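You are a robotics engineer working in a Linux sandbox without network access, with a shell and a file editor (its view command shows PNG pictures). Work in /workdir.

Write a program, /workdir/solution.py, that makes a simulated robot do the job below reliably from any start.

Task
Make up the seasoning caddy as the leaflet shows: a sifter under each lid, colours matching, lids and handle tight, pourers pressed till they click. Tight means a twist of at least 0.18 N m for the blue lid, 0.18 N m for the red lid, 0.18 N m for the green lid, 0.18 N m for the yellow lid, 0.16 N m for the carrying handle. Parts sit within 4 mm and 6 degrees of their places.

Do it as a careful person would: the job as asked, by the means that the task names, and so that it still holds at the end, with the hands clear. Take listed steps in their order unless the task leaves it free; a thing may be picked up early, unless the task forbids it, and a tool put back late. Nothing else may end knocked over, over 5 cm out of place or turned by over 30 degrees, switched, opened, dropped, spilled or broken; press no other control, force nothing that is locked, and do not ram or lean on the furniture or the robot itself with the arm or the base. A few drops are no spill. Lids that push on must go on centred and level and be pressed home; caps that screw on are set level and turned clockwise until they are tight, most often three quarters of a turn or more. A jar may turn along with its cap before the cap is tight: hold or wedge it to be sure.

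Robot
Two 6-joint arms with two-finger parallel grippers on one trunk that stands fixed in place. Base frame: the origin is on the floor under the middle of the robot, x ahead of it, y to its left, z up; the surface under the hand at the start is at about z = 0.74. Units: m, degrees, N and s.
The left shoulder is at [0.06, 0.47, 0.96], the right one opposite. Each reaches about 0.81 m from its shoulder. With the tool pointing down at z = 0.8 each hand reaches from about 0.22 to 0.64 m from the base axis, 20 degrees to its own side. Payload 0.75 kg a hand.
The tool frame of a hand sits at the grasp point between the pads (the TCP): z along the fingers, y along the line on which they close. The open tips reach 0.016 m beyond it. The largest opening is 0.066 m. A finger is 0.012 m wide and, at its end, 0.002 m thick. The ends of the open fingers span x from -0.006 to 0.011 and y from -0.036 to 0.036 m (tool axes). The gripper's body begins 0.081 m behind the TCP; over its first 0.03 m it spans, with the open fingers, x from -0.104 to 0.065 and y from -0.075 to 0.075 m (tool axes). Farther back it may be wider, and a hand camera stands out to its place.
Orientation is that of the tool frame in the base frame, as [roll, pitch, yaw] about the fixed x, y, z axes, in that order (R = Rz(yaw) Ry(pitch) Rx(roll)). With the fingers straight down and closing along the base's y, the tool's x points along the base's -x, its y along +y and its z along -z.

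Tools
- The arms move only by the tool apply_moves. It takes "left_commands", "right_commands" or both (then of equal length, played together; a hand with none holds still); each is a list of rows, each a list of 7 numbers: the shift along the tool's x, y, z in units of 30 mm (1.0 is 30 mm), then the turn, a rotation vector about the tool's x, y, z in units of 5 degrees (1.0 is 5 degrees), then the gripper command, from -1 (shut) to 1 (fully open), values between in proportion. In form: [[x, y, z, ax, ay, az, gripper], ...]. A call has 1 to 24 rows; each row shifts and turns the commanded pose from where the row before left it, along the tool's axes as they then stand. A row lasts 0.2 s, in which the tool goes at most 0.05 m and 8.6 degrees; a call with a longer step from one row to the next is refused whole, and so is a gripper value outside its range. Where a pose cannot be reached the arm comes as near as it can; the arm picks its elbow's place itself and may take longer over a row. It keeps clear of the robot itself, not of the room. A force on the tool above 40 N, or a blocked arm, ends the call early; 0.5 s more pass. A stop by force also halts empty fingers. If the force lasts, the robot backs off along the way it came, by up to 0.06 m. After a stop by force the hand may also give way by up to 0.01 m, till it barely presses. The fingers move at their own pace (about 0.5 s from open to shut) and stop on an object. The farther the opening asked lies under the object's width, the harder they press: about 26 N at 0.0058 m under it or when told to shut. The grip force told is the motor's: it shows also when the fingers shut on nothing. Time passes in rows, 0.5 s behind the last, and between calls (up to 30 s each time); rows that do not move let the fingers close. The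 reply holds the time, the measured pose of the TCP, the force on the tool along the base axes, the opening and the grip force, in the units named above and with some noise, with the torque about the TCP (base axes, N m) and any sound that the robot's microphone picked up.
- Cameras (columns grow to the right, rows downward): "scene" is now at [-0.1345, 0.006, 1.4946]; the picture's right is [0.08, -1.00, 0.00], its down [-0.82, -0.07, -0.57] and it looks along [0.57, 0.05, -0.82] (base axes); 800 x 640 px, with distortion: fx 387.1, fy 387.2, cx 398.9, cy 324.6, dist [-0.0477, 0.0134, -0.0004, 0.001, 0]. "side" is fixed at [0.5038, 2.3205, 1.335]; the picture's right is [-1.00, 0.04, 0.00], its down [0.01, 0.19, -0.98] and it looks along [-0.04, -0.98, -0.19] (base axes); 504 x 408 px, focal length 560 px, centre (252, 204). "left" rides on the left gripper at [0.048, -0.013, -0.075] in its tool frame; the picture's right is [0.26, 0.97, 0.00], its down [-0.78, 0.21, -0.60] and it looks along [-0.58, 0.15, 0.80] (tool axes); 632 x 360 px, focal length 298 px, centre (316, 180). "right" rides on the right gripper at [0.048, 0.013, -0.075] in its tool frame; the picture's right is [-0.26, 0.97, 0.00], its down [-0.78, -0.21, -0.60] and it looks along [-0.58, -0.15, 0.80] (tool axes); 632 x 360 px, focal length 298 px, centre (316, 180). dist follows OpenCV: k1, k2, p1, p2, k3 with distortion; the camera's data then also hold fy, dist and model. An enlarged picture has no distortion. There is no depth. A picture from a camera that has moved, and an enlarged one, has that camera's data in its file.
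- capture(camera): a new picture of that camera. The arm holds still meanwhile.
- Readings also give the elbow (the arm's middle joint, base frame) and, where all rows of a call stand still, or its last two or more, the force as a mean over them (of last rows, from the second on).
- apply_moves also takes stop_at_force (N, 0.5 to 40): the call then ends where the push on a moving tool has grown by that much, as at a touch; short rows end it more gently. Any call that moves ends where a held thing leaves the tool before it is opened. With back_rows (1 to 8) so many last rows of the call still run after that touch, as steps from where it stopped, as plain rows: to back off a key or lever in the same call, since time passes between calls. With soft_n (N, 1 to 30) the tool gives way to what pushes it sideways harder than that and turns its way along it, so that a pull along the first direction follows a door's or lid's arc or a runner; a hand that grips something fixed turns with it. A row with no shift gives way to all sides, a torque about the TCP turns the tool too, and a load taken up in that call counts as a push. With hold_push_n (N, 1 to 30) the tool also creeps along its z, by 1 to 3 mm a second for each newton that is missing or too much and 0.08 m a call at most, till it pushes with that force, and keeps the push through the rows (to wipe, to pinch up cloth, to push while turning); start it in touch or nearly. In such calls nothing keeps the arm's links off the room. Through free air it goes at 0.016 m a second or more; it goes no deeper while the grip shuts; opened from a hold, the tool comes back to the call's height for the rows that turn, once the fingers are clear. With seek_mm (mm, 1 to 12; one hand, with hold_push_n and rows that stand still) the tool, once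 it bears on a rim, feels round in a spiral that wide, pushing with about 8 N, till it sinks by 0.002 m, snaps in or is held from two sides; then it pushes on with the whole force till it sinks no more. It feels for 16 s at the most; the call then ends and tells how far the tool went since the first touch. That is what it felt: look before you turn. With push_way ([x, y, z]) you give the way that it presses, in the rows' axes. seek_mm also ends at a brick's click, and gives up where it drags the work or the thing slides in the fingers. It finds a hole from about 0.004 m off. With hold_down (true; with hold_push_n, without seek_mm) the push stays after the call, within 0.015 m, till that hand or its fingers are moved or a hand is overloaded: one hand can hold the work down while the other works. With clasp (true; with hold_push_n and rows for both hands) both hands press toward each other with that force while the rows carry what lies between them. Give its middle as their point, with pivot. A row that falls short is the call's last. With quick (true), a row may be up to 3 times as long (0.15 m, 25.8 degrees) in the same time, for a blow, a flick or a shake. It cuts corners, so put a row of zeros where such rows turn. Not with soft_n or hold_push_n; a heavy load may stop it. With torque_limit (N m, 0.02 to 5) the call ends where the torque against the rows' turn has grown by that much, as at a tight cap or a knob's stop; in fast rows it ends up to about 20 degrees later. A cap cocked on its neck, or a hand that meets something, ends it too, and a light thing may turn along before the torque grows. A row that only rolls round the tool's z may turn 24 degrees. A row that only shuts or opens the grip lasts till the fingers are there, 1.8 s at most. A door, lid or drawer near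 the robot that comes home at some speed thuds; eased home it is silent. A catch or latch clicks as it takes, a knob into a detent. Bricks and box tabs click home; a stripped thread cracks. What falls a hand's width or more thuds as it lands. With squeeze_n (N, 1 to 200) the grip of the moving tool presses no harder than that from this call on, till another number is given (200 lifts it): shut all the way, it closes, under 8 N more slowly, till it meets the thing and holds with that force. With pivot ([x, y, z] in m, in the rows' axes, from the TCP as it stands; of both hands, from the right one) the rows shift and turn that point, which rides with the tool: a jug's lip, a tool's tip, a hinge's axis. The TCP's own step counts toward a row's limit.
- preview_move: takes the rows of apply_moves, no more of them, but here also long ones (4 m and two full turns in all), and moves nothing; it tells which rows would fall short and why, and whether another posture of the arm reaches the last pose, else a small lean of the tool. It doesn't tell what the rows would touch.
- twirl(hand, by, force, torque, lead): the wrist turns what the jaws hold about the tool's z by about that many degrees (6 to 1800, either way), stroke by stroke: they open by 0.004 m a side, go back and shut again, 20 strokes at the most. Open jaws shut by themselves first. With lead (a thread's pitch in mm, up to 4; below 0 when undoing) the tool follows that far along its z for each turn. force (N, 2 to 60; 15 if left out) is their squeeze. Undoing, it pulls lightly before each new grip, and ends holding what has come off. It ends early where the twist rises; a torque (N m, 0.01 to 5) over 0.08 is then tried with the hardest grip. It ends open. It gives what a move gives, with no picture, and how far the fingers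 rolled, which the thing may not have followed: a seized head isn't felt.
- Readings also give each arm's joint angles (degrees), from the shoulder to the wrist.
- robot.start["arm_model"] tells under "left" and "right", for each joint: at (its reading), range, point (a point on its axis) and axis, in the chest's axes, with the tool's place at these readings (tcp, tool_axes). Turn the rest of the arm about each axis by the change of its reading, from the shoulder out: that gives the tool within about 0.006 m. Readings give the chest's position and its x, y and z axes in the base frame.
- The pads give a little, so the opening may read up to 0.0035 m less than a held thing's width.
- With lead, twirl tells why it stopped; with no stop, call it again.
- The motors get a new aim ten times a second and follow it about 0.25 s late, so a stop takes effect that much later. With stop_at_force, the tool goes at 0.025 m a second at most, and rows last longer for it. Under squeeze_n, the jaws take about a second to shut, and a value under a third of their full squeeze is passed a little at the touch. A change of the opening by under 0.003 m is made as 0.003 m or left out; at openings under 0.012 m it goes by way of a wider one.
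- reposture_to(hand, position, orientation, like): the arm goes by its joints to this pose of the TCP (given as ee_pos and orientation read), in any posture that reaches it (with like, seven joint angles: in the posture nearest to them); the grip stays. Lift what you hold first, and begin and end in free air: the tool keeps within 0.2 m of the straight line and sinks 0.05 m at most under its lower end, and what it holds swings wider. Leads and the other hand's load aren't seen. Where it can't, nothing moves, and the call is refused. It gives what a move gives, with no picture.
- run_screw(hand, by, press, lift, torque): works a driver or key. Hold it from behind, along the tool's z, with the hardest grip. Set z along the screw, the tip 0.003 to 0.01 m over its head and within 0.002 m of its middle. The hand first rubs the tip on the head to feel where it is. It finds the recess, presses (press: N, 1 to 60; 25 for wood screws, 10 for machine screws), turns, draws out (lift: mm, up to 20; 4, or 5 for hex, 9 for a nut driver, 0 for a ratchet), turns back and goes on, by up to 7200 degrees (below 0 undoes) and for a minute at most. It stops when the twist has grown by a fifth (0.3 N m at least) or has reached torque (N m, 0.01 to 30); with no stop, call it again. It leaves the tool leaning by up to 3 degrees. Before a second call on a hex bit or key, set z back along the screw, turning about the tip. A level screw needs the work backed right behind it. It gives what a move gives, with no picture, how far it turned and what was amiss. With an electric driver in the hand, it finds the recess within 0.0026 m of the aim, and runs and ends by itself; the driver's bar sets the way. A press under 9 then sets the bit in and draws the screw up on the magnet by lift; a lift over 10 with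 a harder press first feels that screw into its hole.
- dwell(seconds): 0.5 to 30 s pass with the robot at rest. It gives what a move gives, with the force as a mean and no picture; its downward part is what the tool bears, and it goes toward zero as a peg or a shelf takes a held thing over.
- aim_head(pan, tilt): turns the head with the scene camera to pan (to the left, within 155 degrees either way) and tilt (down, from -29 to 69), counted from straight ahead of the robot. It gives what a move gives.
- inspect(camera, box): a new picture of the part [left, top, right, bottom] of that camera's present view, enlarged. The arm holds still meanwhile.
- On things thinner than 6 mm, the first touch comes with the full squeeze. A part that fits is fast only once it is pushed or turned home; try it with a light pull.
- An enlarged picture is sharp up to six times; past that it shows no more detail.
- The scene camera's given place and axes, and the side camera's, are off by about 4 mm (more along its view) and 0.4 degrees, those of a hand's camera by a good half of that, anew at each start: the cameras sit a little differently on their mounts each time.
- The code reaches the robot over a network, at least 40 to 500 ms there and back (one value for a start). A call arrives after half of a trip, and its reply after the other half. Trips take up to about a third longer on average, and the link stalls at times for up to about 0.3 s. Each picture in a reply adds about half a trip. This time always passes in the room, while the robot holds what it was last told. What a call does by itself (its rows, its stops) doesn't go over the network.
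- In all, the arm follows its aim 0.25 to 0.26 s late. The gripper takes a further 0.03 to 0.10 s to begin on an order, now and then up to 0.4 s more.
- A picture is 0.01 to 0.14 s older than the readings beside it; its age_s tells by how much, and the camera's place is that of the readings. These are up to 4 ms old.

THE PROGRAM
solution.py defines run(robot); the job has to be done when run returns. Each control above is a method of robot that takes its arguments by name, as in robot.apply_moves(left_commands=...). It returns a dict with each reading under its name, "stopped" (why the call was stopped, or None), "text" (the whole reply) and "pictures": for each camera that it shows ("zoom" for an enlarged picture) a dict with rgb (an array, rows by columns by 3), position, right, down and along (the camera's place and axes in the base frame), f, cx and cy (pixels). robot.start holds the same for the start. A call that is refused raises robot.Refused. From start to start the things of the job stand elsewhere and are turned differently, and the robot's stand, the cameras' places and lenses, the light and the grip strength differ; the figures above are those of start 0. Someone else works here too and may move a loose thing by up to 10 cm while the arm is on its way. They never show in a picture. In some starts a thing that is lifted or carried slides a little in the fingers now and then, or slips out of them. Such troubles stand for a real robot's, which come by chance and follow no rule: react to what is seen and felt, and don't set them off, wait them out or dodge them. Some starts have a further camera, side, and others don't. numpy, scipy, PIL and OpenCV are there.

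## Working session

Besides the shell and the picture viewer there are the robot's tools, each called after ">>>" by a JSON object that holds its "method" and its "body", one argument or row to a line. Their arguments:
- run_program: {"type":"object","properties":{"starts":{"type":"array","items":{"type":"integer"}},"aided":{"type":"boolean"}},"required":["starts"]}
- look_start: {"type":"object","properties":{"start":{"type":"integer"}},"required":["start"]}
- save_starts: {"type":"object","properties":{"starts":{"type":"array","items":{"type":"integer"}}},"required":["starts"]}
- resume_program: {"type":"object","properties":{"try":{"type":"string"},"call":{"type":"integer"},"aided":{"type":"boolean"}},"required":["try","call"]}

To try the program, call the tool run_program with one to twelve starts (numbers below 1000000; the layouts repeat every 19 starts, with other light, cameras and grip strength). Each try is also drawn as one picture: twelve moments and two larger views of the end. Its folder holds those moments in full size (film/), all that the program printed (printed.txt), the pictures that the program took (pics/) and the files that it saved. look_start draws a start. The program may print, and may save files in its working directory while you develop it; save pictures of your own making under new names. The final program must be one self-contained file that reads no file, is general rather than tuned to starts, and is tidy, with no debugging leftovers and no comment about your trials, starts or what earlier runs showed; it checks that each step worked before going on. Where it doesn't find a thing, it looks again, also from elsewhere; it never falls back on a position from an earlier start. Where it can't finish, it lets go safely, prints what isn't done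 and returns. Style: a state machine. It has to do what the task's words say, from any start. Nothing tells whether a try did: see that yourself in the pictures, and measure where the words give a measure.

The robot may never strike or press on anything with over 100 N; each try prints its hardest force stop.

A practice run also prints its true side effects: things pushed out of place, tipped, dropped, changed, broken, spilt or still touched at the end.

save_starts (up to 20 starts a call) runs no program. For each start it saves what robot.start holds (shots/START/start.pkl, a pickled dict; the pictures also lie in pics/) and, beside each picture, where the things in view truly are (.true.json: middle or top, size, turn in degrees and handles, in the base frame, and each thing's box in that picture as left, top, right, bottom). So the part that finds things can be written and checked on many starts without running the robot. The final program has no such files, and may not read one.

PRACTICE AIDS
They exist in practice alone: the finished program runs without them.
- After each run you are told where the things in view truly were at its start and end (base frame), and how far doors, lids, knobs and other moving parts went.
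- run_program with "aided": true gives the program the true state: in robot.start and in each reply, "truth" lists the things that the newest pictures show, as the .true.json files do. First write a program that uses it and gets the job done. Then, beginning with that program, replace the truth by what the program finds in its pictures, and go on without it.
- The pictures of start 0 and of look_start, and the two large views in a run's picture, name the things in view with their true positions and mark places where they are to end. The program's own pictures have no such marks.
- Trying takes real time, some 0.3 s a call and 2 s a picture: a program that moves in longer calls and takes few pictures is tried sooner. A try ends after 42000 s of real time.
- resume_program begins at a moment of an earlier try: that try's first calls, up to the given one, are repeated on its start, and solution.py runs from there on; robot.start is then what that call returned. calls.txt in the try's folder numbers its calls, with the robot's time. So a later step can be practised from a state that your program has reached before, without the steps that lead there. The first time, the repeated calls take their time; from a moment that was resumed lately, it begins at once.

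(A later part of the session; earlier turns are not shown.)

```bash
cd /workdir && ls && wc -l src/*
```

```text
build.py
cal1.py
cal2.py
cal3.py
dev.py
dims.py
dv.py
ed.py
exp
fl.py
lg.sh
mont.py
old
pics
res.sh
runs
shots
shw.py
solution.py
src
start0
t1.py
t10.py
t11.py
t2.py
t20.py
t21.py
t22.py
t23.py
t24.py
t25.py
t26.py
t27.py
t28.py
t29.py
t3.py
t30.py
t31.py
t32.py
t33.py
t34.py
t35.py
t36.py
t37.py
t4.py
t5.py
t6.py
t7.py
t8.py
t9.py
tmp
truth.py
vs.py
    25 src/00_head.py
    93 src/10_geom.py
   242 src/20_arm.py
   242 src/30_view.py
   139 src/40_caddy.py
   241 src/45_parts.py
   305 src/50_hand.py
   132 src/55_world.py
   340 src/60_plan.py
   132 src/70_eye.py
   455 src/80_job.py
  2346 total
```

```bash
cd /workdir && cat src/80_job*
```

```text
# ---------------------------------------------------------------- the job

PITCH = {"lid": 0.003, "handle": 0.00125}
# In N m: the twist that counts as tight, and what at least is allowed for the friction in the wrist.
TIGHT, LEAST_IDLE_TWIST = 0.18, 0.15
# Downward pushes in N: to seat a part, to keep a jar from turning along, and to make a pourer click.
SEATING_PUSH = 4.0
SCREW_PUSHES = (9.0, 13.0)
PRESS_PUSHES = (0, 6, 12, 16, 20, 24, 27, 30, 32)
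# Where a part is tried again when it has met the rim of its seat.
RETRY_OFFSETS = [np.zeros(3), np.zeros(3), *(0.0013 * heading(np.array([0, 180, 90, 270]) * DEG))]
ATTEMPTS = 6


class Job:
    """The state machine. Each state is a method that does its work and returns the next state."""

    def __init__(self, robot):
        self.robot = robot
        self.hands = [Hand(robot, side) for side in SIDES]
        self.eye = Eye(robot)
        self.world = None
        self.steps = list(ASSEMBLY)
        self.source = self.stance = self.seen_near = None
        self.slides = 0
        self.failures = Counter()

    def run(self, state):
        while state:
            try:
                state = state()
            except (Trouble, self.robot.Refused) as trouble:
                print(f"{self.doing()}: {trouble}")
                self.failures[len(self.steps)] += 1
                state = self.recover

    def doing(self):
        return step_name(*self.steps[0]) if self.steps else "clearing the hands"

    # -- moves that mind the room

    def other(self, hand):
        return self.hands[hand is self.hands[0]]

    def upper_first(self):
        return sorted(self.hands, key=lambda hand: -hand.pose()[0][2])

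    def travel(self, hand, q, opening=None):
        """Takes a hand over everything to these joint readings."""
        hand.opening = opening or hand.opening
        other = self.other(hand)
        route = None if q is None else plan_route(hand, Relief(self.world), hand.q, q, max(hand.opening, hand.width),
                                                  other.points(other.q, other.width))
        if route is None:
            raise Trouble(f"no free way for the {hand.name} hand")
        hand.run([q for a, b in itertools.pairwise(route) for q in joint_steps(a, b)])

    def hover(self, stance, point, height):
        """Takes the open hand at least this high over a stance, and returns its view of a point there."""
        self.travel(stance.hand, viewpoint(Relief(self.world), stance, point, height), OPEN)
        return stance.hand.look()

    def descend(self, stance, p, R, height):
        """Takes a hand to this height over a pose near a stance, and straight down to that pose."""
        hand = stance.hand
        q = hand.solve(p, R, stance.q)
        self.travel(hand, q if q is None else raised(hand, q, p[2] + height), None if hand.held else stance.opening)
        hand.move(p + 0.02 * UP, R)
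        hand.settle(p, R)

    def reach(self, stance, part):
        """Takes the open hand down round a part that lies a little off where a stance expects it."""
        self.descend(stance, grasp_point(part, stance.grasp, stance.R), stance.R, clearance(part, stance))

    def park(self, *hands):
        for hand in hands or self.upper_first():
            if not hand.parked():
                self.travel(hand, hand.rest)
                hand.restart(hand.rest)

    # -- looks at the caddy

    def see_caddy(self, hand, view):
        """Brings the caddy's pose up to date from a hand's view. Returns whether it has stayed where it was."""
        last, other = self.world.caddy, self.other(hand)
        covering = ([hand.carried()] if hand.held else []) + ([] if other.parked() else [other])
        if not follow_caddy(self.world, view, covering):
            raise Trouble(f"the {hand.name} camera does not make out the caddy")
        return norm(self.world.caddy.p - last.p) + 0.15 * abs(wrap(self.world.caddy.yaw - last.yaw)) < 0.008

    def see_seated(self, stance):
        """Hovers over a stance, and returns the part of the present step as the camera sees it on its seat; or None."""
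        part, site = self.steps[0]
        top, seat = self.world.on_caddy(part.kind, site), SEATS[part.kind]
        view = self.hover(stance, top.mark, clearance(top, stance))
        if not self.see_caddy(stance.hand, view):
            raise Trouble("the caddy has moved")
        view = view.without(self.world.before(top, view.p))
        fits = [fit_part([view], self.world.seat(part, site, height), np.diag([0.0015, 0.0015, 0.003]),
                         np.diag([1, 1, 0]) * DEG, (0.004, 0.003, 0.002, 0.001, 0.001))[0]
                for height in np.arange(seat.home, seat.rest + 0.007, 0.003)]
        found = max(fits, key=lambda fit: fit.plainness(view) - 5 * abs(fit.p[2] - top.p[2]))
        return found if found.plainness(view) > PLAIN else None

    def sight_top(self, stance):
        """Hovers over a stance, and returns the part of the present step upright where the camera sees it."""
        top = self.see_seated(stance)
        if top is None:
            raise Trouble("it is not seen on its seat")
        self.world.fit(top.righted(), self.steps[0][1])
        return top.righted()

    def to_go(self, part):
        """How far the part of the present step stands above its home."""
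        return part.p[2] - self.world.caddy.site(self.steps[0][1], SEATS[part.kind].home)[2]

    # -- states: getting ready

    def set_up(self):
        """Takes stock of the table, and calibrates each hand on the caddy."""
        for hand in self.hands:
            hand.restart(hand.rest)
        world = self.eye.first_survey()
        self.eye.survey(world, SIDES)
        for hand in self.hands:
            hand.calibrate(world.caddy)
        self.world = world
        return self.survey

    def survey(self):
        self.park()
        if not self.steps:
            return self.finish
        part, site = self.steps[0]
        self.eye.survey(self.world, SIDES if self.world.missing else [USUAL_SIDE[part.kind]])
        return self.slide

    def slide(self):
        """Draws the caddy to where both hands can work on it."""
        part, site = self.steps[0]
        path = plan_slide(self.world) if self.slides < 8 else None
        hand, pinch, count = plan_pinch(self.world, self.hands, path) if path else (None, None, 0)
        if hand is None:
            return self.check if (part.kind, site) in self.world.fitted else self.fetch
        self.slides += 1
        wall = pinch[0]
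        p, R = pinch_pose(path[0], *pinch)
        stance = Stance(0, hand, None, p, R, hand.solve(p, R), wall.width + 0.016)
        if not self.see_caddy(hand, self.hover(stance, p, 0.04)):
            raise Trouble("the caddy has moved")
        self.descend(stance, *pinch_pose(self.world.caddy, *pinch), 0.04)
        hand.close_on(wall.width)
        hand.run(hand.path([pinch_pose(caddy, *pinch) for caddy in path[1:count]]), free=False)
        hand.release(stance.opening)
        self.world.caddy = path[count - 1]
        hand.rise(0.04)
        return self.survey

    # -- states: bringing a part

    def candidates(self):
        """The loose parts that would do for the present step."""
        wanted = self.steps[0][0]
        return [part for part in self.world.loose if (part.kind, part.colour) == (wanted.kind, wanted.colour)]

    def target(self):
        part, site = self.steps[0]
        return self.world.seat(part, site, SEATS[part.kind].rest)

    def search(self):
        """Looks over the table with the hands' cameras for a part that the scene camera does not show."""
        for hand in self.hands:
            for spot, q in plan_lookouts(self.world, hand):
                self.travel(hand, q, OPEN)
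                find_missing(self.world, hand.look(), [self.steps[0][0]], spot, 0.16)
                if self.candidates():
                    self.park()
                    return self.fetch
            self.park()
        raise Trouble("it is nowhere to be seen")

    def fetch(self):
        """Picks the part up so that the same hand can seat it."""
        if not self.candidates():
            return self.search
        plans = [(plan_transfer(self.hands, Relief(self.world, [part]), part, self.target()), part)
                 for part in self.candidates()]
        plans = [(*plan, part) for plan, part in plans if plan]
        if not plans:
            return self.relay
        _, stance, _, part = min(plans, key=lambda plan: plan[0])
        return self.place if self.pick(part, stance) else self.fetch

    def relay(self):
        """Moves the part to a spot from which a hand can seat it."""
        for part in self.candidates():
            plan = plan_relay(self.world, self.hands, Relief(self.world, [part]), part, self.target())
            if plan:
                _, pick, drop, spot = plan
                if not self.pick(part, pick):
                    return self.fetch
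                self.set_down(drop, spot)
                return self.survey
        raise Trouble("no hand can bring it")

    def pick(self, part, stance):
        """Takes a part up. False if, seen from near by, it lies so differently that it needs a new plan."""
        hand = stance.hand
        self.park(self.other(hand))
        view = self.hover(stance, part.mark, clearance(part, stance))
        self.world.loose.remove(part)
        found = refind(self.world, view, part, 0.009)
        if found is None:
            raise Trouble(f"the {hand.name} camera does not see it where it was")
        if angle_between(part.axis, found.axis) > 8 * DEG and part is not self.seen_near:
            self.world.loose.append(found)
            self.seen_near = found
            return False
        stance = stance._replace(R=between(part.axis, found.axis) @ stance.R)
        self.reach(stance, found)
        p = grasp_point(found, stance.grasp, stance.R)
        if hand.pose()[0][2] > p[2] + 0.002:
            # A fingertip stands on a tray's rim, and comes off it as the fingers draw in.
            hand.grip(width_at(part, stance.grasp.height) + 0.002)
            hand.settle(p, stance.R)
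        hand.take(found, stance.grasp)
        self.source = stance, found
        hand.rise(0.04)
        hand.check_load()
        return True

    def set_down(self, stance, part):
        """Sets what a hand holds down in the pose of this part, and lets go."""
        hand = stance.hand
        self.descend(stance, *hand.placing(part.p, stance.R, part.axis), 0.035)
        hand.release(stance.opening)
        self.world.loose.append(part)
        hand.rise(clearance(part, stance))

    def place(self):
        """Brings the held part over its seat, sets it in, and lets go."""
        hand, (part, site) = self.source[0].hand, self.steps[0]
        for _ in range(4):
            options = stances(hand, Relief(self.world), self.target(), hand.grasp, 0.035)
            if not options:
                raise Trouble(f"the {hand.name} hand cannot reach its seat")
            stance = min(options, key=lambda stance: stance.cost + 0.2 * norm(stance.q - hand.q))
            p, R = hand.placing(self.world.seat(part, site, SEATS[part.kind].entry + 0.016).p, stance.R)
            self.travel(hand, hand.solve(p, R, stance.q))
            view = hand.look()
            steady = hand.see_load(view)
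            if self.see_caddy(hand, view) and steady:
                break
        else:
            raise Trouble("things keep moving")
        self.insert(hand, stance.R)
        seated = hand.carried()
        hand.release(stance.opening)
        self.world.fit(part.posed(at_height(seated.mark, self.target().p[2])), site)
        hand.rise(clearance(seated, stance))
        self.stance = stance
        return self.check

    def insert(self, hand, near):
        """Lowers the held part into its seat, trying again where it meets the rim."""
        part, site = self.steps[0]
        seat = SEATS[part.kind]

        def pose(height):
            return hand.placing(self.world.seat(part, site, height).p + offset, near)

        def is_down():
            return hand.carried().p[2] < self.target().p[2] + 0.4 * (seat.entry - seat.rest)

        for offset in RETRY_OFFSETS:
            hand.move(*pose(seat.entry + 0.008))
            view = hand.look()
            hand.see_load(view)
            self.see_caddy(hand, view)
            hand.settle(*pose(seat.entry + 0.004))
            hand.move(*pose(seat.rest - 0.002), step=0.005, free=False)
            if is_down():
                return
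            hand.move(*pose(seat.rest - 0.002), force=-SEATING_PUSH * UP, free=False)
            if is_down():
                return hand.ease()
            hand.move(*pose(seat.entry + 0.014), free=False)
        raise Trouble("it does not go into its seat")

    def check(self):
        """Looks whether the part sits in its seat, if need be from several sides."""
        part, site = self.steps[0]
        found = None
        for stance in itertools.islice(self.viewing_stances(), 3):
            self.park(self.other(stance.hand))
            found, target = self.see_seated(stance) or found, self.target()
            if found and norm((found.p - target.p)[:2]) < 0.003 and found.p[2] < target.p[2] + 0.003 \
                    and found.axis[2] > np.cos(5 * DEG):
                middle = (found.mark + self.world.on_caddy(part.kind, site).mark) / 2
                self.world.fit(part.posed(at_height(middle, min(found.p[2], target.p[2]))), site)
                return {"lid": self.screw, "handle": self.screw, "pourer": self.press}.get(part.kind, self.step_done)
        del self.world.fitted[part.kind, site]
        self.world.loose += [found] if found else []
        raise Trouble("it does not sit in its seat")

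    def viewing_stances(self):
        """The stance in which the part was set in, if the hand is still there; then others, each unlike those before."""
        part, site = self.steps[0]
        used = [self.stance] if self.stance and not self.stance.hand.parked() else []
        yield from used
        for stance in plan_pick(self.hands, self.at_site(), self.world.on_caddy(part.kind, site), GRIPS[part.kind]):
            if not any(alike(stance.R, other.R) for other in used):
                used.append(stance)
                yield stance

    # -- states: fastening a part

    def at_site(self):
        """The relief without the parts at the present step's site."""
        return Relief(self.world, [key for key in self.world.fitted if key[1] == self.steps[0][1]])

    def screw(self):
        """Runs a lid or the handle down its thread. The handle comes tight so, as the caddy holds against it."""
        part, site = self.steps[0]
        run = plan_stroke(self.hands, self.at_site(), self.world.on_caddy(part.kind, site))
        if run is None:
            raise Trouble("no hand can turn it")
        self.park(self.other(run[0].hand))
        cap = self.sight_top(run[0])
        for push in SCREW_PUSHES:
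            tight = self.turn(run, cap, push, feel=part.kind == "handle")
            cap = self.sight_top(run[0])
            if part.kind == "lid" and self.to_go(cap) < 0.002:
                break
            if tight and self.to_go(cap) < 0.0025:
                return self.step_done
        if part.kind == "handle":
            raise Trouble("it does not come tight")
        return self.tighten

    def tighten(self):
        """One hand holds a jar while the other twists its lid tight."""
        site = self.steps[0][1]
        jar, lid = self.world.on_caddy("jar", site), self.world.on_caddy("lid", site)
        plan = plan_tightening(self.hands, self.at_site(), jar, lid)
        if plan is None:
            raise Trouble("the hands cannot both reach it")
        _, hold, run = plan
        holder, turner = hold.hand, run[0].hand
        self.park(turner)
        self.reach(hold, jar.posed(at_height(self.sight_top(hold).p, jar.p[2])))
        holder.close_on(width_at(jar, hold.grasp.height))
        holding = holder.q
        tight = self.turn(run, self.sight_top(run[0]), SEATING_PUSH, feel=True)
        self.park(turner)
        holder.run([holding], free=False)
        holder.release(hold.opening)
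        holder.rise(clearance(lid, hold))
        if not tight or self.to_go(self.sight_top(hold)) > 0.0025:
            raise Trouble("it does not come tight")
        return self.step_done

    def turn(self, run, cap, push, feel):
        """Turns a cap home, stroke by stroke, and takes the hand off. With feel, returns whether it came tight."""
        hand = run[0].hand
        self.reach(run[0], cap)
        hand.run(hand.path([(grasp_point(cap, stance.grasp, stance.R), stance.R) for stance in run[1:5]]))
        limit = max(hand.twist(), LEAST_IDLE_TWIST) + TIGHT if feel else None
        sinking, over = PITCH[cap.kind] * swept(run) / (2 * np.pi), 0
        for _ in np.arange(0, max(self.to_go(cap), 0) + (0.0015 if feel else 0.0005), sinking):
            over += hand.stroke(run, cap, push, limit)
            cap = cap.shifted(-np.clip(self.to_go(cap), 0, sinking) * UP)
            if over >= 2:
                break
        self.world.fit(cap, self.steps[0][1])
        hand.rise(clearance(cap, run[0]))
        return over >= 2

    def press(self):
        """Presses a pourer by its collar, with a fingertip on each side of its spout, till it clicks."""
        part, site = self.steps[0]
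        options = plan_pick(self.hands, self.at_site(), self.world.on_caddy(part.kind, site), PRESS)
        if not options:
            raise Trouble("no hand can press it")
        stance = options[0]
        hand, R = stance.hand, stance.R
        self.park(self.other(hand))
        pourer = self.sight_top(stance)
        # Leaning fingers bear with a corner of their tips.
        p = grasp_point(pourer, stance.grasp, R) - 0.004 * min(stance.grasp.angle / (15 * DEG), 1) * R[:, 0]
        self.descend(stance._replace(opening=0.014), p + 0.004 * UP, R, 0.035)
        for push in PRESS_PUSHES:
            hand.run([hand.solve(p, R, stance.q)], force=-push * UP, free=False)
            clicked = "snap" in hand.reply["text"]
            if clicked:
                break
        hand.move(p + 0.01 * UP, R, free=False)
        hand.rise(0.025)
        if not clicked:
            raise Trouble("it does not click")
        self.sight_top(stance)
        return self.step_done

    def step_done(self):
        print(f"{self.doing()}: done")
        self.steps.pop(0)
        for hand in self.hands:
            hand.mishaps.clear()
        return self.survey

    # -- states: trouble, and the end

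    def recover(self):
        """Takes the hands off the work after a failure, and puts back what they hold."""
        failures = self.failures[len(self.steps)]
        if failures > ATTEMPTS + 2:
            return self.give_up
        for hand in self.upper_first() if self.world else []:
            if hand.held and not hand.has_load():
                if norm((hand.carried().p - self.target().p)[:2]) < 0.02:
                    # It may have dropped into its seat, which is checked next.
                    self.world.fit(self.target(), self.steps[0][1])
                hand.held = None
            if not hand.parked():
                hand.mishaps.append(hand.pose()[1])
                hand.withdraw()
            if hand.held:
                self.set_down(*self.source)
            self.park(hand)
            hand.restart(hand.rest)
        if failures >= ATTEMPTS:
            return self.give_up
        return self.survey if self.world else self.set_up

    def give_up(self):
        """Lowers whatever a hand still holds onto what lies under it, lets go, and tells what is left."""
        for hand in self.hands:
            with contextlib.suppress(Trouble, self.robot.Refused):
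                if hand.held:
                    points = hand.points(hand.q, hand.width)
                    hand.move(hand.pose()[0] - np.min(points[:, 2] - Relief(self.world).under(points, 0.002)) * UP, step=0.012)
                    hand.held = None
                if not hand.parked():
                    hand.withdraw()
        print("Not done:", ", ".join(step_name(*step) for step in self.steps) or "clearing the hands")

    def finish(self):
        print("The caddy is made up.")


def run(robot):
    job = Job(robot)
    job.run(job.set_up)
```

```bash
cd /workdir && cat src/00_head* src/10_geom* src/20_arm*
```

```text
"""Makes up the seasoning caddy in the order of its leaflet.

Lengths are in metres and angles in radians unless a name says otherwise.
"""
import contextlib
import copy
import functools
import itertools
from collections import Counter, namedtuple

import cv2
import numpy as np
from scipy.sparse import csgraph, csr_matrix
from scipy.spatial import cKDTree
from scipy.spatial.transform import Rotation

DEG = np.pi / 180
UP = np.array([0.0, 0.0, 1.0])
TABLE = 0.74


class Trouble(Exception):
    """A step did not work out; the message says what was seen or felt."""


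# ---------------------------------------------------------------- geometry

def rot_x(a):
    c, s = np.cos(a), np.sin(a)
    return np.array([[1.0, 0, 0], [0, c, -s], [0, s, c]])


def rot_y(a):
    c, s = np.cos(a), np.sin(a)
    return np.array([[c, 0, s], [0, 1.0, 0], [-s, 0, c]])


def rot_z(a):
    c, s = np.cos(a), np.sin(a)
    return np.array([[c, -s, 0], [s, c, 0], [0, 0, 1.0]])


def rot(vector):
    return cv2.Rodrigues(np.asarray(vector, float))[0]


def rot_vector(R):
    return Rotation.from_matrix(R).as_rotvec()


def norm(v):
    return np.linalg.norm(v, axis=-1)


def unit(v):
    v = np.asarray(v, float)
    return v / np.maximum(norm(v), 1e-12)[..., None]


def wrap(a):
    return (a + np.pi) % (2 * np.pi) - np.pi


def bearing(v):
    return np.arctan2(v[1], v[0])


def heading(a):
    """Level unit vectors at the bearings a."""
    a = np.asarray(a, float)
    return np.stack([np.cos(a), np.sin(a), 0 * a], -1)


def at_height(p, z):
    return np.array([p[0], p[1], z])


def between(a, b):
    """The smallest rotation that turns direction a into direction b."""
    axis = np.cross(a, b)
    return rot(unit(axis) * np.arctan2(norm(axis), np.dot(a, b)))


def angle_between(a, b):
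    return np.arctan2(norm(np.cross(a, b)), np.dot(a, b))


def alike(a, b):
    """Whether two sets of axes are less than 30 degrees apart."""
    return np.trace(a @ b.T) > 1 + 2 * np.cos(30 * DEG)


def hand_axes(yaw, tilt=0.0):
    """Fingers down and leaning by tilt toward the bearing yaw, the hand's camera on the other side."""
    return rot_z(yaw) @ rot_y(np.pi - tilt)


def gauss_newton(residual, x, steps=3, scale=None):
    """Least squares; with scale, its first residuals are weighted down beyond that size.

    residual(x) returns (measured residuals, prior residuals). Returns x and its information matrix.
    """
    x = np.array(x, float)
    for _ in range(steps):
        data, prior = residual(x)
        r = np.concatenate([data, prior])
        J = np.stack([(np.concatenate(residual(x + 1e-6 * e)) - r) / 1e-6 for e in np.eye(len(x))], 1)
        step = np.zeros(len(x))
        for _ in range(4 if scale else 1):
            w = np.ones(len(r))
            if scale:
                w[:len(data)] = 1 / (1 + ((r + J @ step)[:len(data)] / scale) ** 2)
            info = J.T @ (J * w[:, None]) + 1e-9 * np.eye(len(x))
            step = -np.linalg.solve(info, J.T @ (w * r))
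        x += step
    return x, info


# ---------------------------------------------------------------- arms

UPPER_ARM = np.array([0.05955, 0.0, 0.3])
FOREARM = 0.3
TOOL = 0.1996
OPEN = 0.066
# The readings hold only while the elbow stays well bent.
JOINT_LOW = np.array([-170, -100, 35, -150, -100, -171]) * DEG
JOINT_HIGH = np.array([170, 69, 165, 150, 121, 171]) * DEG
LEAST_BEND = 10 * DEG
WRIST_DOWN, WRIST_UP = np.array([[0, 0, 0, 0, 1.0, 0], [0, 0, 0, 0, -1.0, 0]])
STIFFNESS = np.array([70.0, 146.0, 140.0, 25.0, 35.0, 18.0])
FRICTION_PLAY = np.array([0.22, 0.70, 0.42, 0.12, 0.18, 0.35]) * DEG
STILL = np.array([0.04, 0.05, 0.08, 0.1, 0.1, 0.2]) * DEG
# Calibration: five joint offsets, shift and turn of the base, shift and turn of the camera.
CALIBRATION_SPREAD = np.concatenate([np.array([1, 1, 5, 4, 4]) * DEG, [0.01] * 3, np.array([0.5, 0.5, 2]) * DEG,
                                     [0.003] * 3, [0.3 * DEG] * 3])


def chain(q):
    """TCP, tool axes, joint points and joint axes, from the shoulder, for the joint angles q."""
    waist = rot_z(q[0])
    upper = waist @ rot_y(q[1])
    fore = upper @ rot_y(q[2])
    elbow = upper @ UPPER_ARM
    wrist = elbow + FOREARM * fore[:, 2]
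    rolled = fore @ rot_z(q[3])
    R = rolled @ rot_y(q[4]) @ rot_z(q[5])
    points = np.array([0 * elbow, 0 * elbow, elbow, wrist, wrist, wrist])
    axes = np.array([UP, waist[:, 1], waist[:, 1], fore[:, 2], rolled[:, 1], R[:, 2]])
    return wrist + TOOL * R[:, 2], R, points, axes


def inverse(p, R, near):
    """Joint angles for a pose from the shoulder, with the wrist bent and rolled as in near; None if out of reach."""
    wrist = p - TOOL * R[:, 2]
    upper, bend = norm(UPPER_ARM), np.arctan2(UPPER_ARM[0], UPPER_ARM[2])
    c = (wrist @ wrist - upper ** 2 - FOREARM ** 2) / (2 * upper * FOREARM)
    if abs(c) > 1:
        return None
    e = np.arccos(c)
    waist = bearing(wrist)
    shoulder = (np.arctan2(norm(wrist[:2]), wrist[2]) - bend
                - np.arctan2(FOREARM * np.sin(e), upper + FOREARM * np.cos(e)))
    M = (rot_z(waist) @ rot_y(shoulder + e + bend)).T @ R
    way = 1.0 if near[4] > 0 else -1.0
    return np.array([waist, shoulder, e + bend, np.arctan2(way * M[1, 2], way * M[0, 2]),
                     way * np.arccos(np.clip(M[2, 2], -1, 1)),
                     near[5] + wrap(np.arctan2(way * M[2, 1], -way * M[2, 0]) - near[5])])


def wrench_torques(q, force, torque=(0, 0, 0)):
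    """The joint torques with which the tool exerts this force and torque at the TCP."""
    p, _, points, axes = chain(q)
    return np.cross(axes, p - points) @ np.asarray(force, float) + axes @ np.asarray(torque, float)


def sag(q):
    """How far each motor's aim must lead its joint to bear the arm's weight."""
    _, R, points, axes = chain(q)
    upper, fore, tool = (axes @ np.cross(v, 9.81 * UP) for v in (points[2], points[3] - points[2], R[:, 2]))
    return np.array([0, 0.2 * upper[1] + 0.225 * fore[1] - 0.2, 0.2 * fore[2], 0.07 * tool[3], 0.025 * tool[4], 0]) * DEG


class Arm:
    """One arm: its calibrated kinematics, and moves that make up for its soft, rubbing joints."""

    def __init__(self, robot, name):
        self.robot, self.name = robot, name
        self.side = 1.0 if name == "right" else -1.0
        model = robot.start["arm_model"][name]
        self.shoulder = np.array(robot.start["chest position"]) + model["point"][1]
        self.calibration = np.zeros(len(CALIBRATION_SPREAD))
        self.lens = np.array([0.0477, 0.0126 * self.side, -0.0752])
        along = unit([-0.5769, -0.1528 * self.side, 0.8024])
        right = unit(np.cross(along, -UP))
        self.lens_axes = np.stack([right, np.cross(along, right), along], 1) * [-1, -1, 1]
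        self.opening = OPEN
        self.play = np.stack([0 * FRICTION_PLAY, FRICTION_PLAY], 1)
        self.play_spread = np.tile(np.eye(2) * (0.12 * DEG) ** 2, (6, 1, 1))
        self.read(robot.start)
        self.aim = self.q + sag(self.q)

    # -- kinematics

    def read(self, reply):
        get = lambda key: np.array(reply[f"{self.name}_{key}"], float)
        angles = get("joint angles")[[0, 1, 3, 4, 5, 6]] * DEG * [self.side, 1, 1, self.side, 1, self.side]
        # The TCP's reading is finer than the rounded joint readings, so it sharpens them.
        p, _, points, axes = chain(angles)
        J = np.cross(axes, p - points).T
        self.q = angles + J.T @ np.linalg.solve(J @ J.T + 0.01 * np.eye(3), get("ee_pos") - self.shoulder - p)
        self.width, self.grip_force = float(get("grip_width")), float(get("grip_force"))
        self.force, self.torque = get("force"), get("ft_torque")
        self.reply = reply

    def pose(self, q=None, calibration=None):
        """Where the TCP truly is at the joint readings q, and its axes."""
        c = self.calibration if calibration is None else calibration
        p, R = chain((self.q if q is None else q) + np.r_[0, c[:5]])[:2]
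        base = rot(c[8:11])
        return self.shoulder + c[5:8] + base @ p, base @ R

    def mount(self, calibration=None):
        """The camera's place and axes in the tool frame."""
        c = self.calibration if calibration is None else calibration
        return self.lens + c[11:14], self.lens_axes @ rot(c[14:17])

    def camera(self, q=None, calibration=None):
        p, R = self.pose(q, calibration)
        lens, axes = self.mount(calibration)
        return p + R @ lens, R @ axes

    def solve(self, p, R, near=WRIST_DOWN, margin=0.0):
        """The joint readings that put the TCP truly at this pose, the wrist as in near; or None."""
        c = self.calibration
        base = rot(c[8:11])
        q = inverse(base.T @ (p - self.shoulder - c[5:8]), base.T @ R, near + np.r_[0, c[:5]])
        if q is None:
            return None
        q -= np.r_[0, c[:5]]
        within = np.all(q > JOINT_LOW + margin) and np.all(q < JOINT_HIGH - margin)
        return q if within and abs(q[4]) > LEAST_BEND + margin else None

    def path(self, poses, start=None):
        """Joint readings along a list of poses, or None if one is out of reach."""
        qs = [self.q if start is None else start]
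        for p, R in poses:
            qs.append(self.solve(p, R, qs[-1]))
            if qs[-1] is None:
                return None
        return qs[1:]

    # -- moves

    def lead(self, q, force=(0, 0, 0), torque=(0, 0, 0)):
        """How far the aims lead the joints, friction apart, when the tool exerts this force and torque."""
        return sag(q) + wrench_torques(q, force, torque) / STIFFNESS

    def send(self, aims, openings=None, **options):
        """Runs the motors' aims through these joint angles, a row each."""
        rows, ends = [], []
        last = self.aim
        for k, aim in enumerate(aims):
            (p0, R0), (p1, R1) = chain(last)[:2], chain(aim)[:2]
            turn = max(norm(rot_vector(R0.T @ R1)), np.abs(aim - last).max() / 2)
            parts = int(max(1, np.ceil(norm(p1 - p0) / 0.045), np.ceil(turn / (8 * DEG))))
            if openings is not None:
                self.opening = openings[k]
            for q in np.linspace(last, aim, parts + 1)[1:]:
                p1, R1 = chain(q)[:2]
                rows.append([*(R0.T @ (p1 - p0) / 0.03), *(rot_vector(R0.T @ R1) / (5 * DEG)),
                             np.clip(2 * self.opening / OPEN - 1, -1, 1)])
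                ends.append(q)
                p0, R0 = p1, R1
            last = aim
        for k in range(0, len(rows), 24):
            commands = {f"{self.name}_commands": np.array(rows[k:k + 24]).tolist()}
            reply = self.robot.apply_moves(**commands, **options)
            self.read(reply)
            self.aim = ends[k:k + 24][-1]
            if reply["stopped"]:
                self.find_aim()
                return reply["stopped"]
            if "leant on" in reply["text"]:
                return "it leant on something"
        return None

    def find_aim(self):
        """Works out the motors' aims from the force reading, after a call was cut short."""
        _, _, points, axes = chain(self.q)
        torques = np.r_[np.cross(axes[:3], points[3] - points[:3]) @ self.force, axes[3:] @ self.torque]
        self.aim = self.q + sag(self.q) - torques / STIFFNESS

    def follow(self, qs, force=(0, 0, 0), torque=(0, 0, 0), free=True, **options):
        """Moves through the joint readings qs, a row each. Returns why it was stopped, or None."""
        aims, first, last = [], self.q, self.q
            ahead = qs[min(k + 1, len(qs) - 1)] - last
            moving = np.abs(ahead) > STILL
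            way = np.sign(ahead) * moving if k == 0 else np.where(moving, np.sign(ahead), way)
            aims.append(q + self.lead(q, force, torque) + self.play[:, 0] + way * self.play[:, 1])
            last = np.where(moving, q, last)
        stopped = self.send(aims, **options)
        if free and not stopped:
            self.learn_play(way * (way * (self.q - first) > 0.12 * DEG))
        return stopped

    def learn_play(self, way):
        """Learns from the joints that have just slid how far their aims must lead: a bias, and friction."""
        self.play_spread[:, 0, 0] += (0.05 * DEG) ** 2
        for j in np.nonzero(way)[0]:
            h, spread = np.array([1.0, way[j]]), self.play_spread[j]
            surprise = (self.aim - self.q - self.lead(self.q))[j] - h @ self.play[j]
            gain = spread @ h / (h @ spread @ h + (0.15 * DEG) ** 2)
            self.play[j] += gain * np.clip(surprise, -0.5 * DEG, 0.5 * DEG)
            self.play_spread[j] = spread - np.outer(gain, h @ spread)

    def line(self, p, R=None, step=0.03, turn=6 * DEG):
        """Joint readings along a straight, eased move to this pose, or None."""
        p0, R0 = self.pose()
        vector = np.zeros(3) if R is None else rot_vector(R @ R0.T)
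        count = int(max(1, np.ceil(1.3 * norm(p - p0) / step), np.ceil(1.3 * norm(vector) / turn)))
        return self.path([(p0 + s * (p - p0), rot(s * vector) @ R0) for s in eased(count)])

    def sparing_waist(self, q, point):
        """Joint readings that put a point of the tool where q does, but spare the waist a step too fine for it."""
        step = q[0] - self.q[0]
        if abs(step) > 0.4 * DEG:
            return q
        _, _, points, axes = chain(q)
        J = np.vstack([np.cross(axes, point - self.shoulder - points).T, 0.05 * axes.T])
        return q + step * np.r_[-1, np.linalg.lstsq(J[:, 1:], J[:, 0], rcond=None)[0]]

    def swing(self, q):
        """Goes to the joint readings q by the joints, through free air."""
        return self.follow(joint_steps(self.q, q))

    def restart(self, q):
        """Goes to q by an absolute order, after which the motors' aims are known exactly."""
        aim = q + self.lead(q)
        p, R = chain(aim)[:2]
        like = np.insert(aim * [self.side, 1, 1, self.side, 1, self.side], 2, 0) / DEG
        self.read(self.robot.reposture_to(
            hand=self.name, position=(p + self.shoulder).tolist(), like=like.tolist(),
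            orientation=Rotation.from_matrix(R).as_euler("xyz", degrees=True).tolist()))
        self.aim = aim

    def grip(self, opening, **options):
        return self.send([self.aim], [opening], **options)


def eased(count):
    """Shares of a move after each of its rows, slower at both ends."""
    s = np.linspace(0, 1, count + 1)[1:]
    return s - 0.6 * np.sin(2 * np.pi * s) / (2 * np.pi) if count > 2 else s


def joint_steps(a, b):
    """Joint readings along an eased move from a to b, a row each."""
    rows = max(norm(chain(b)[0] - chain(a)[0]) / 0.027, np.abs(b - a).max() / (5 * DEG))
    return [a + s * (b - a) for s in eased(int(np.ceil(rows)))]
```

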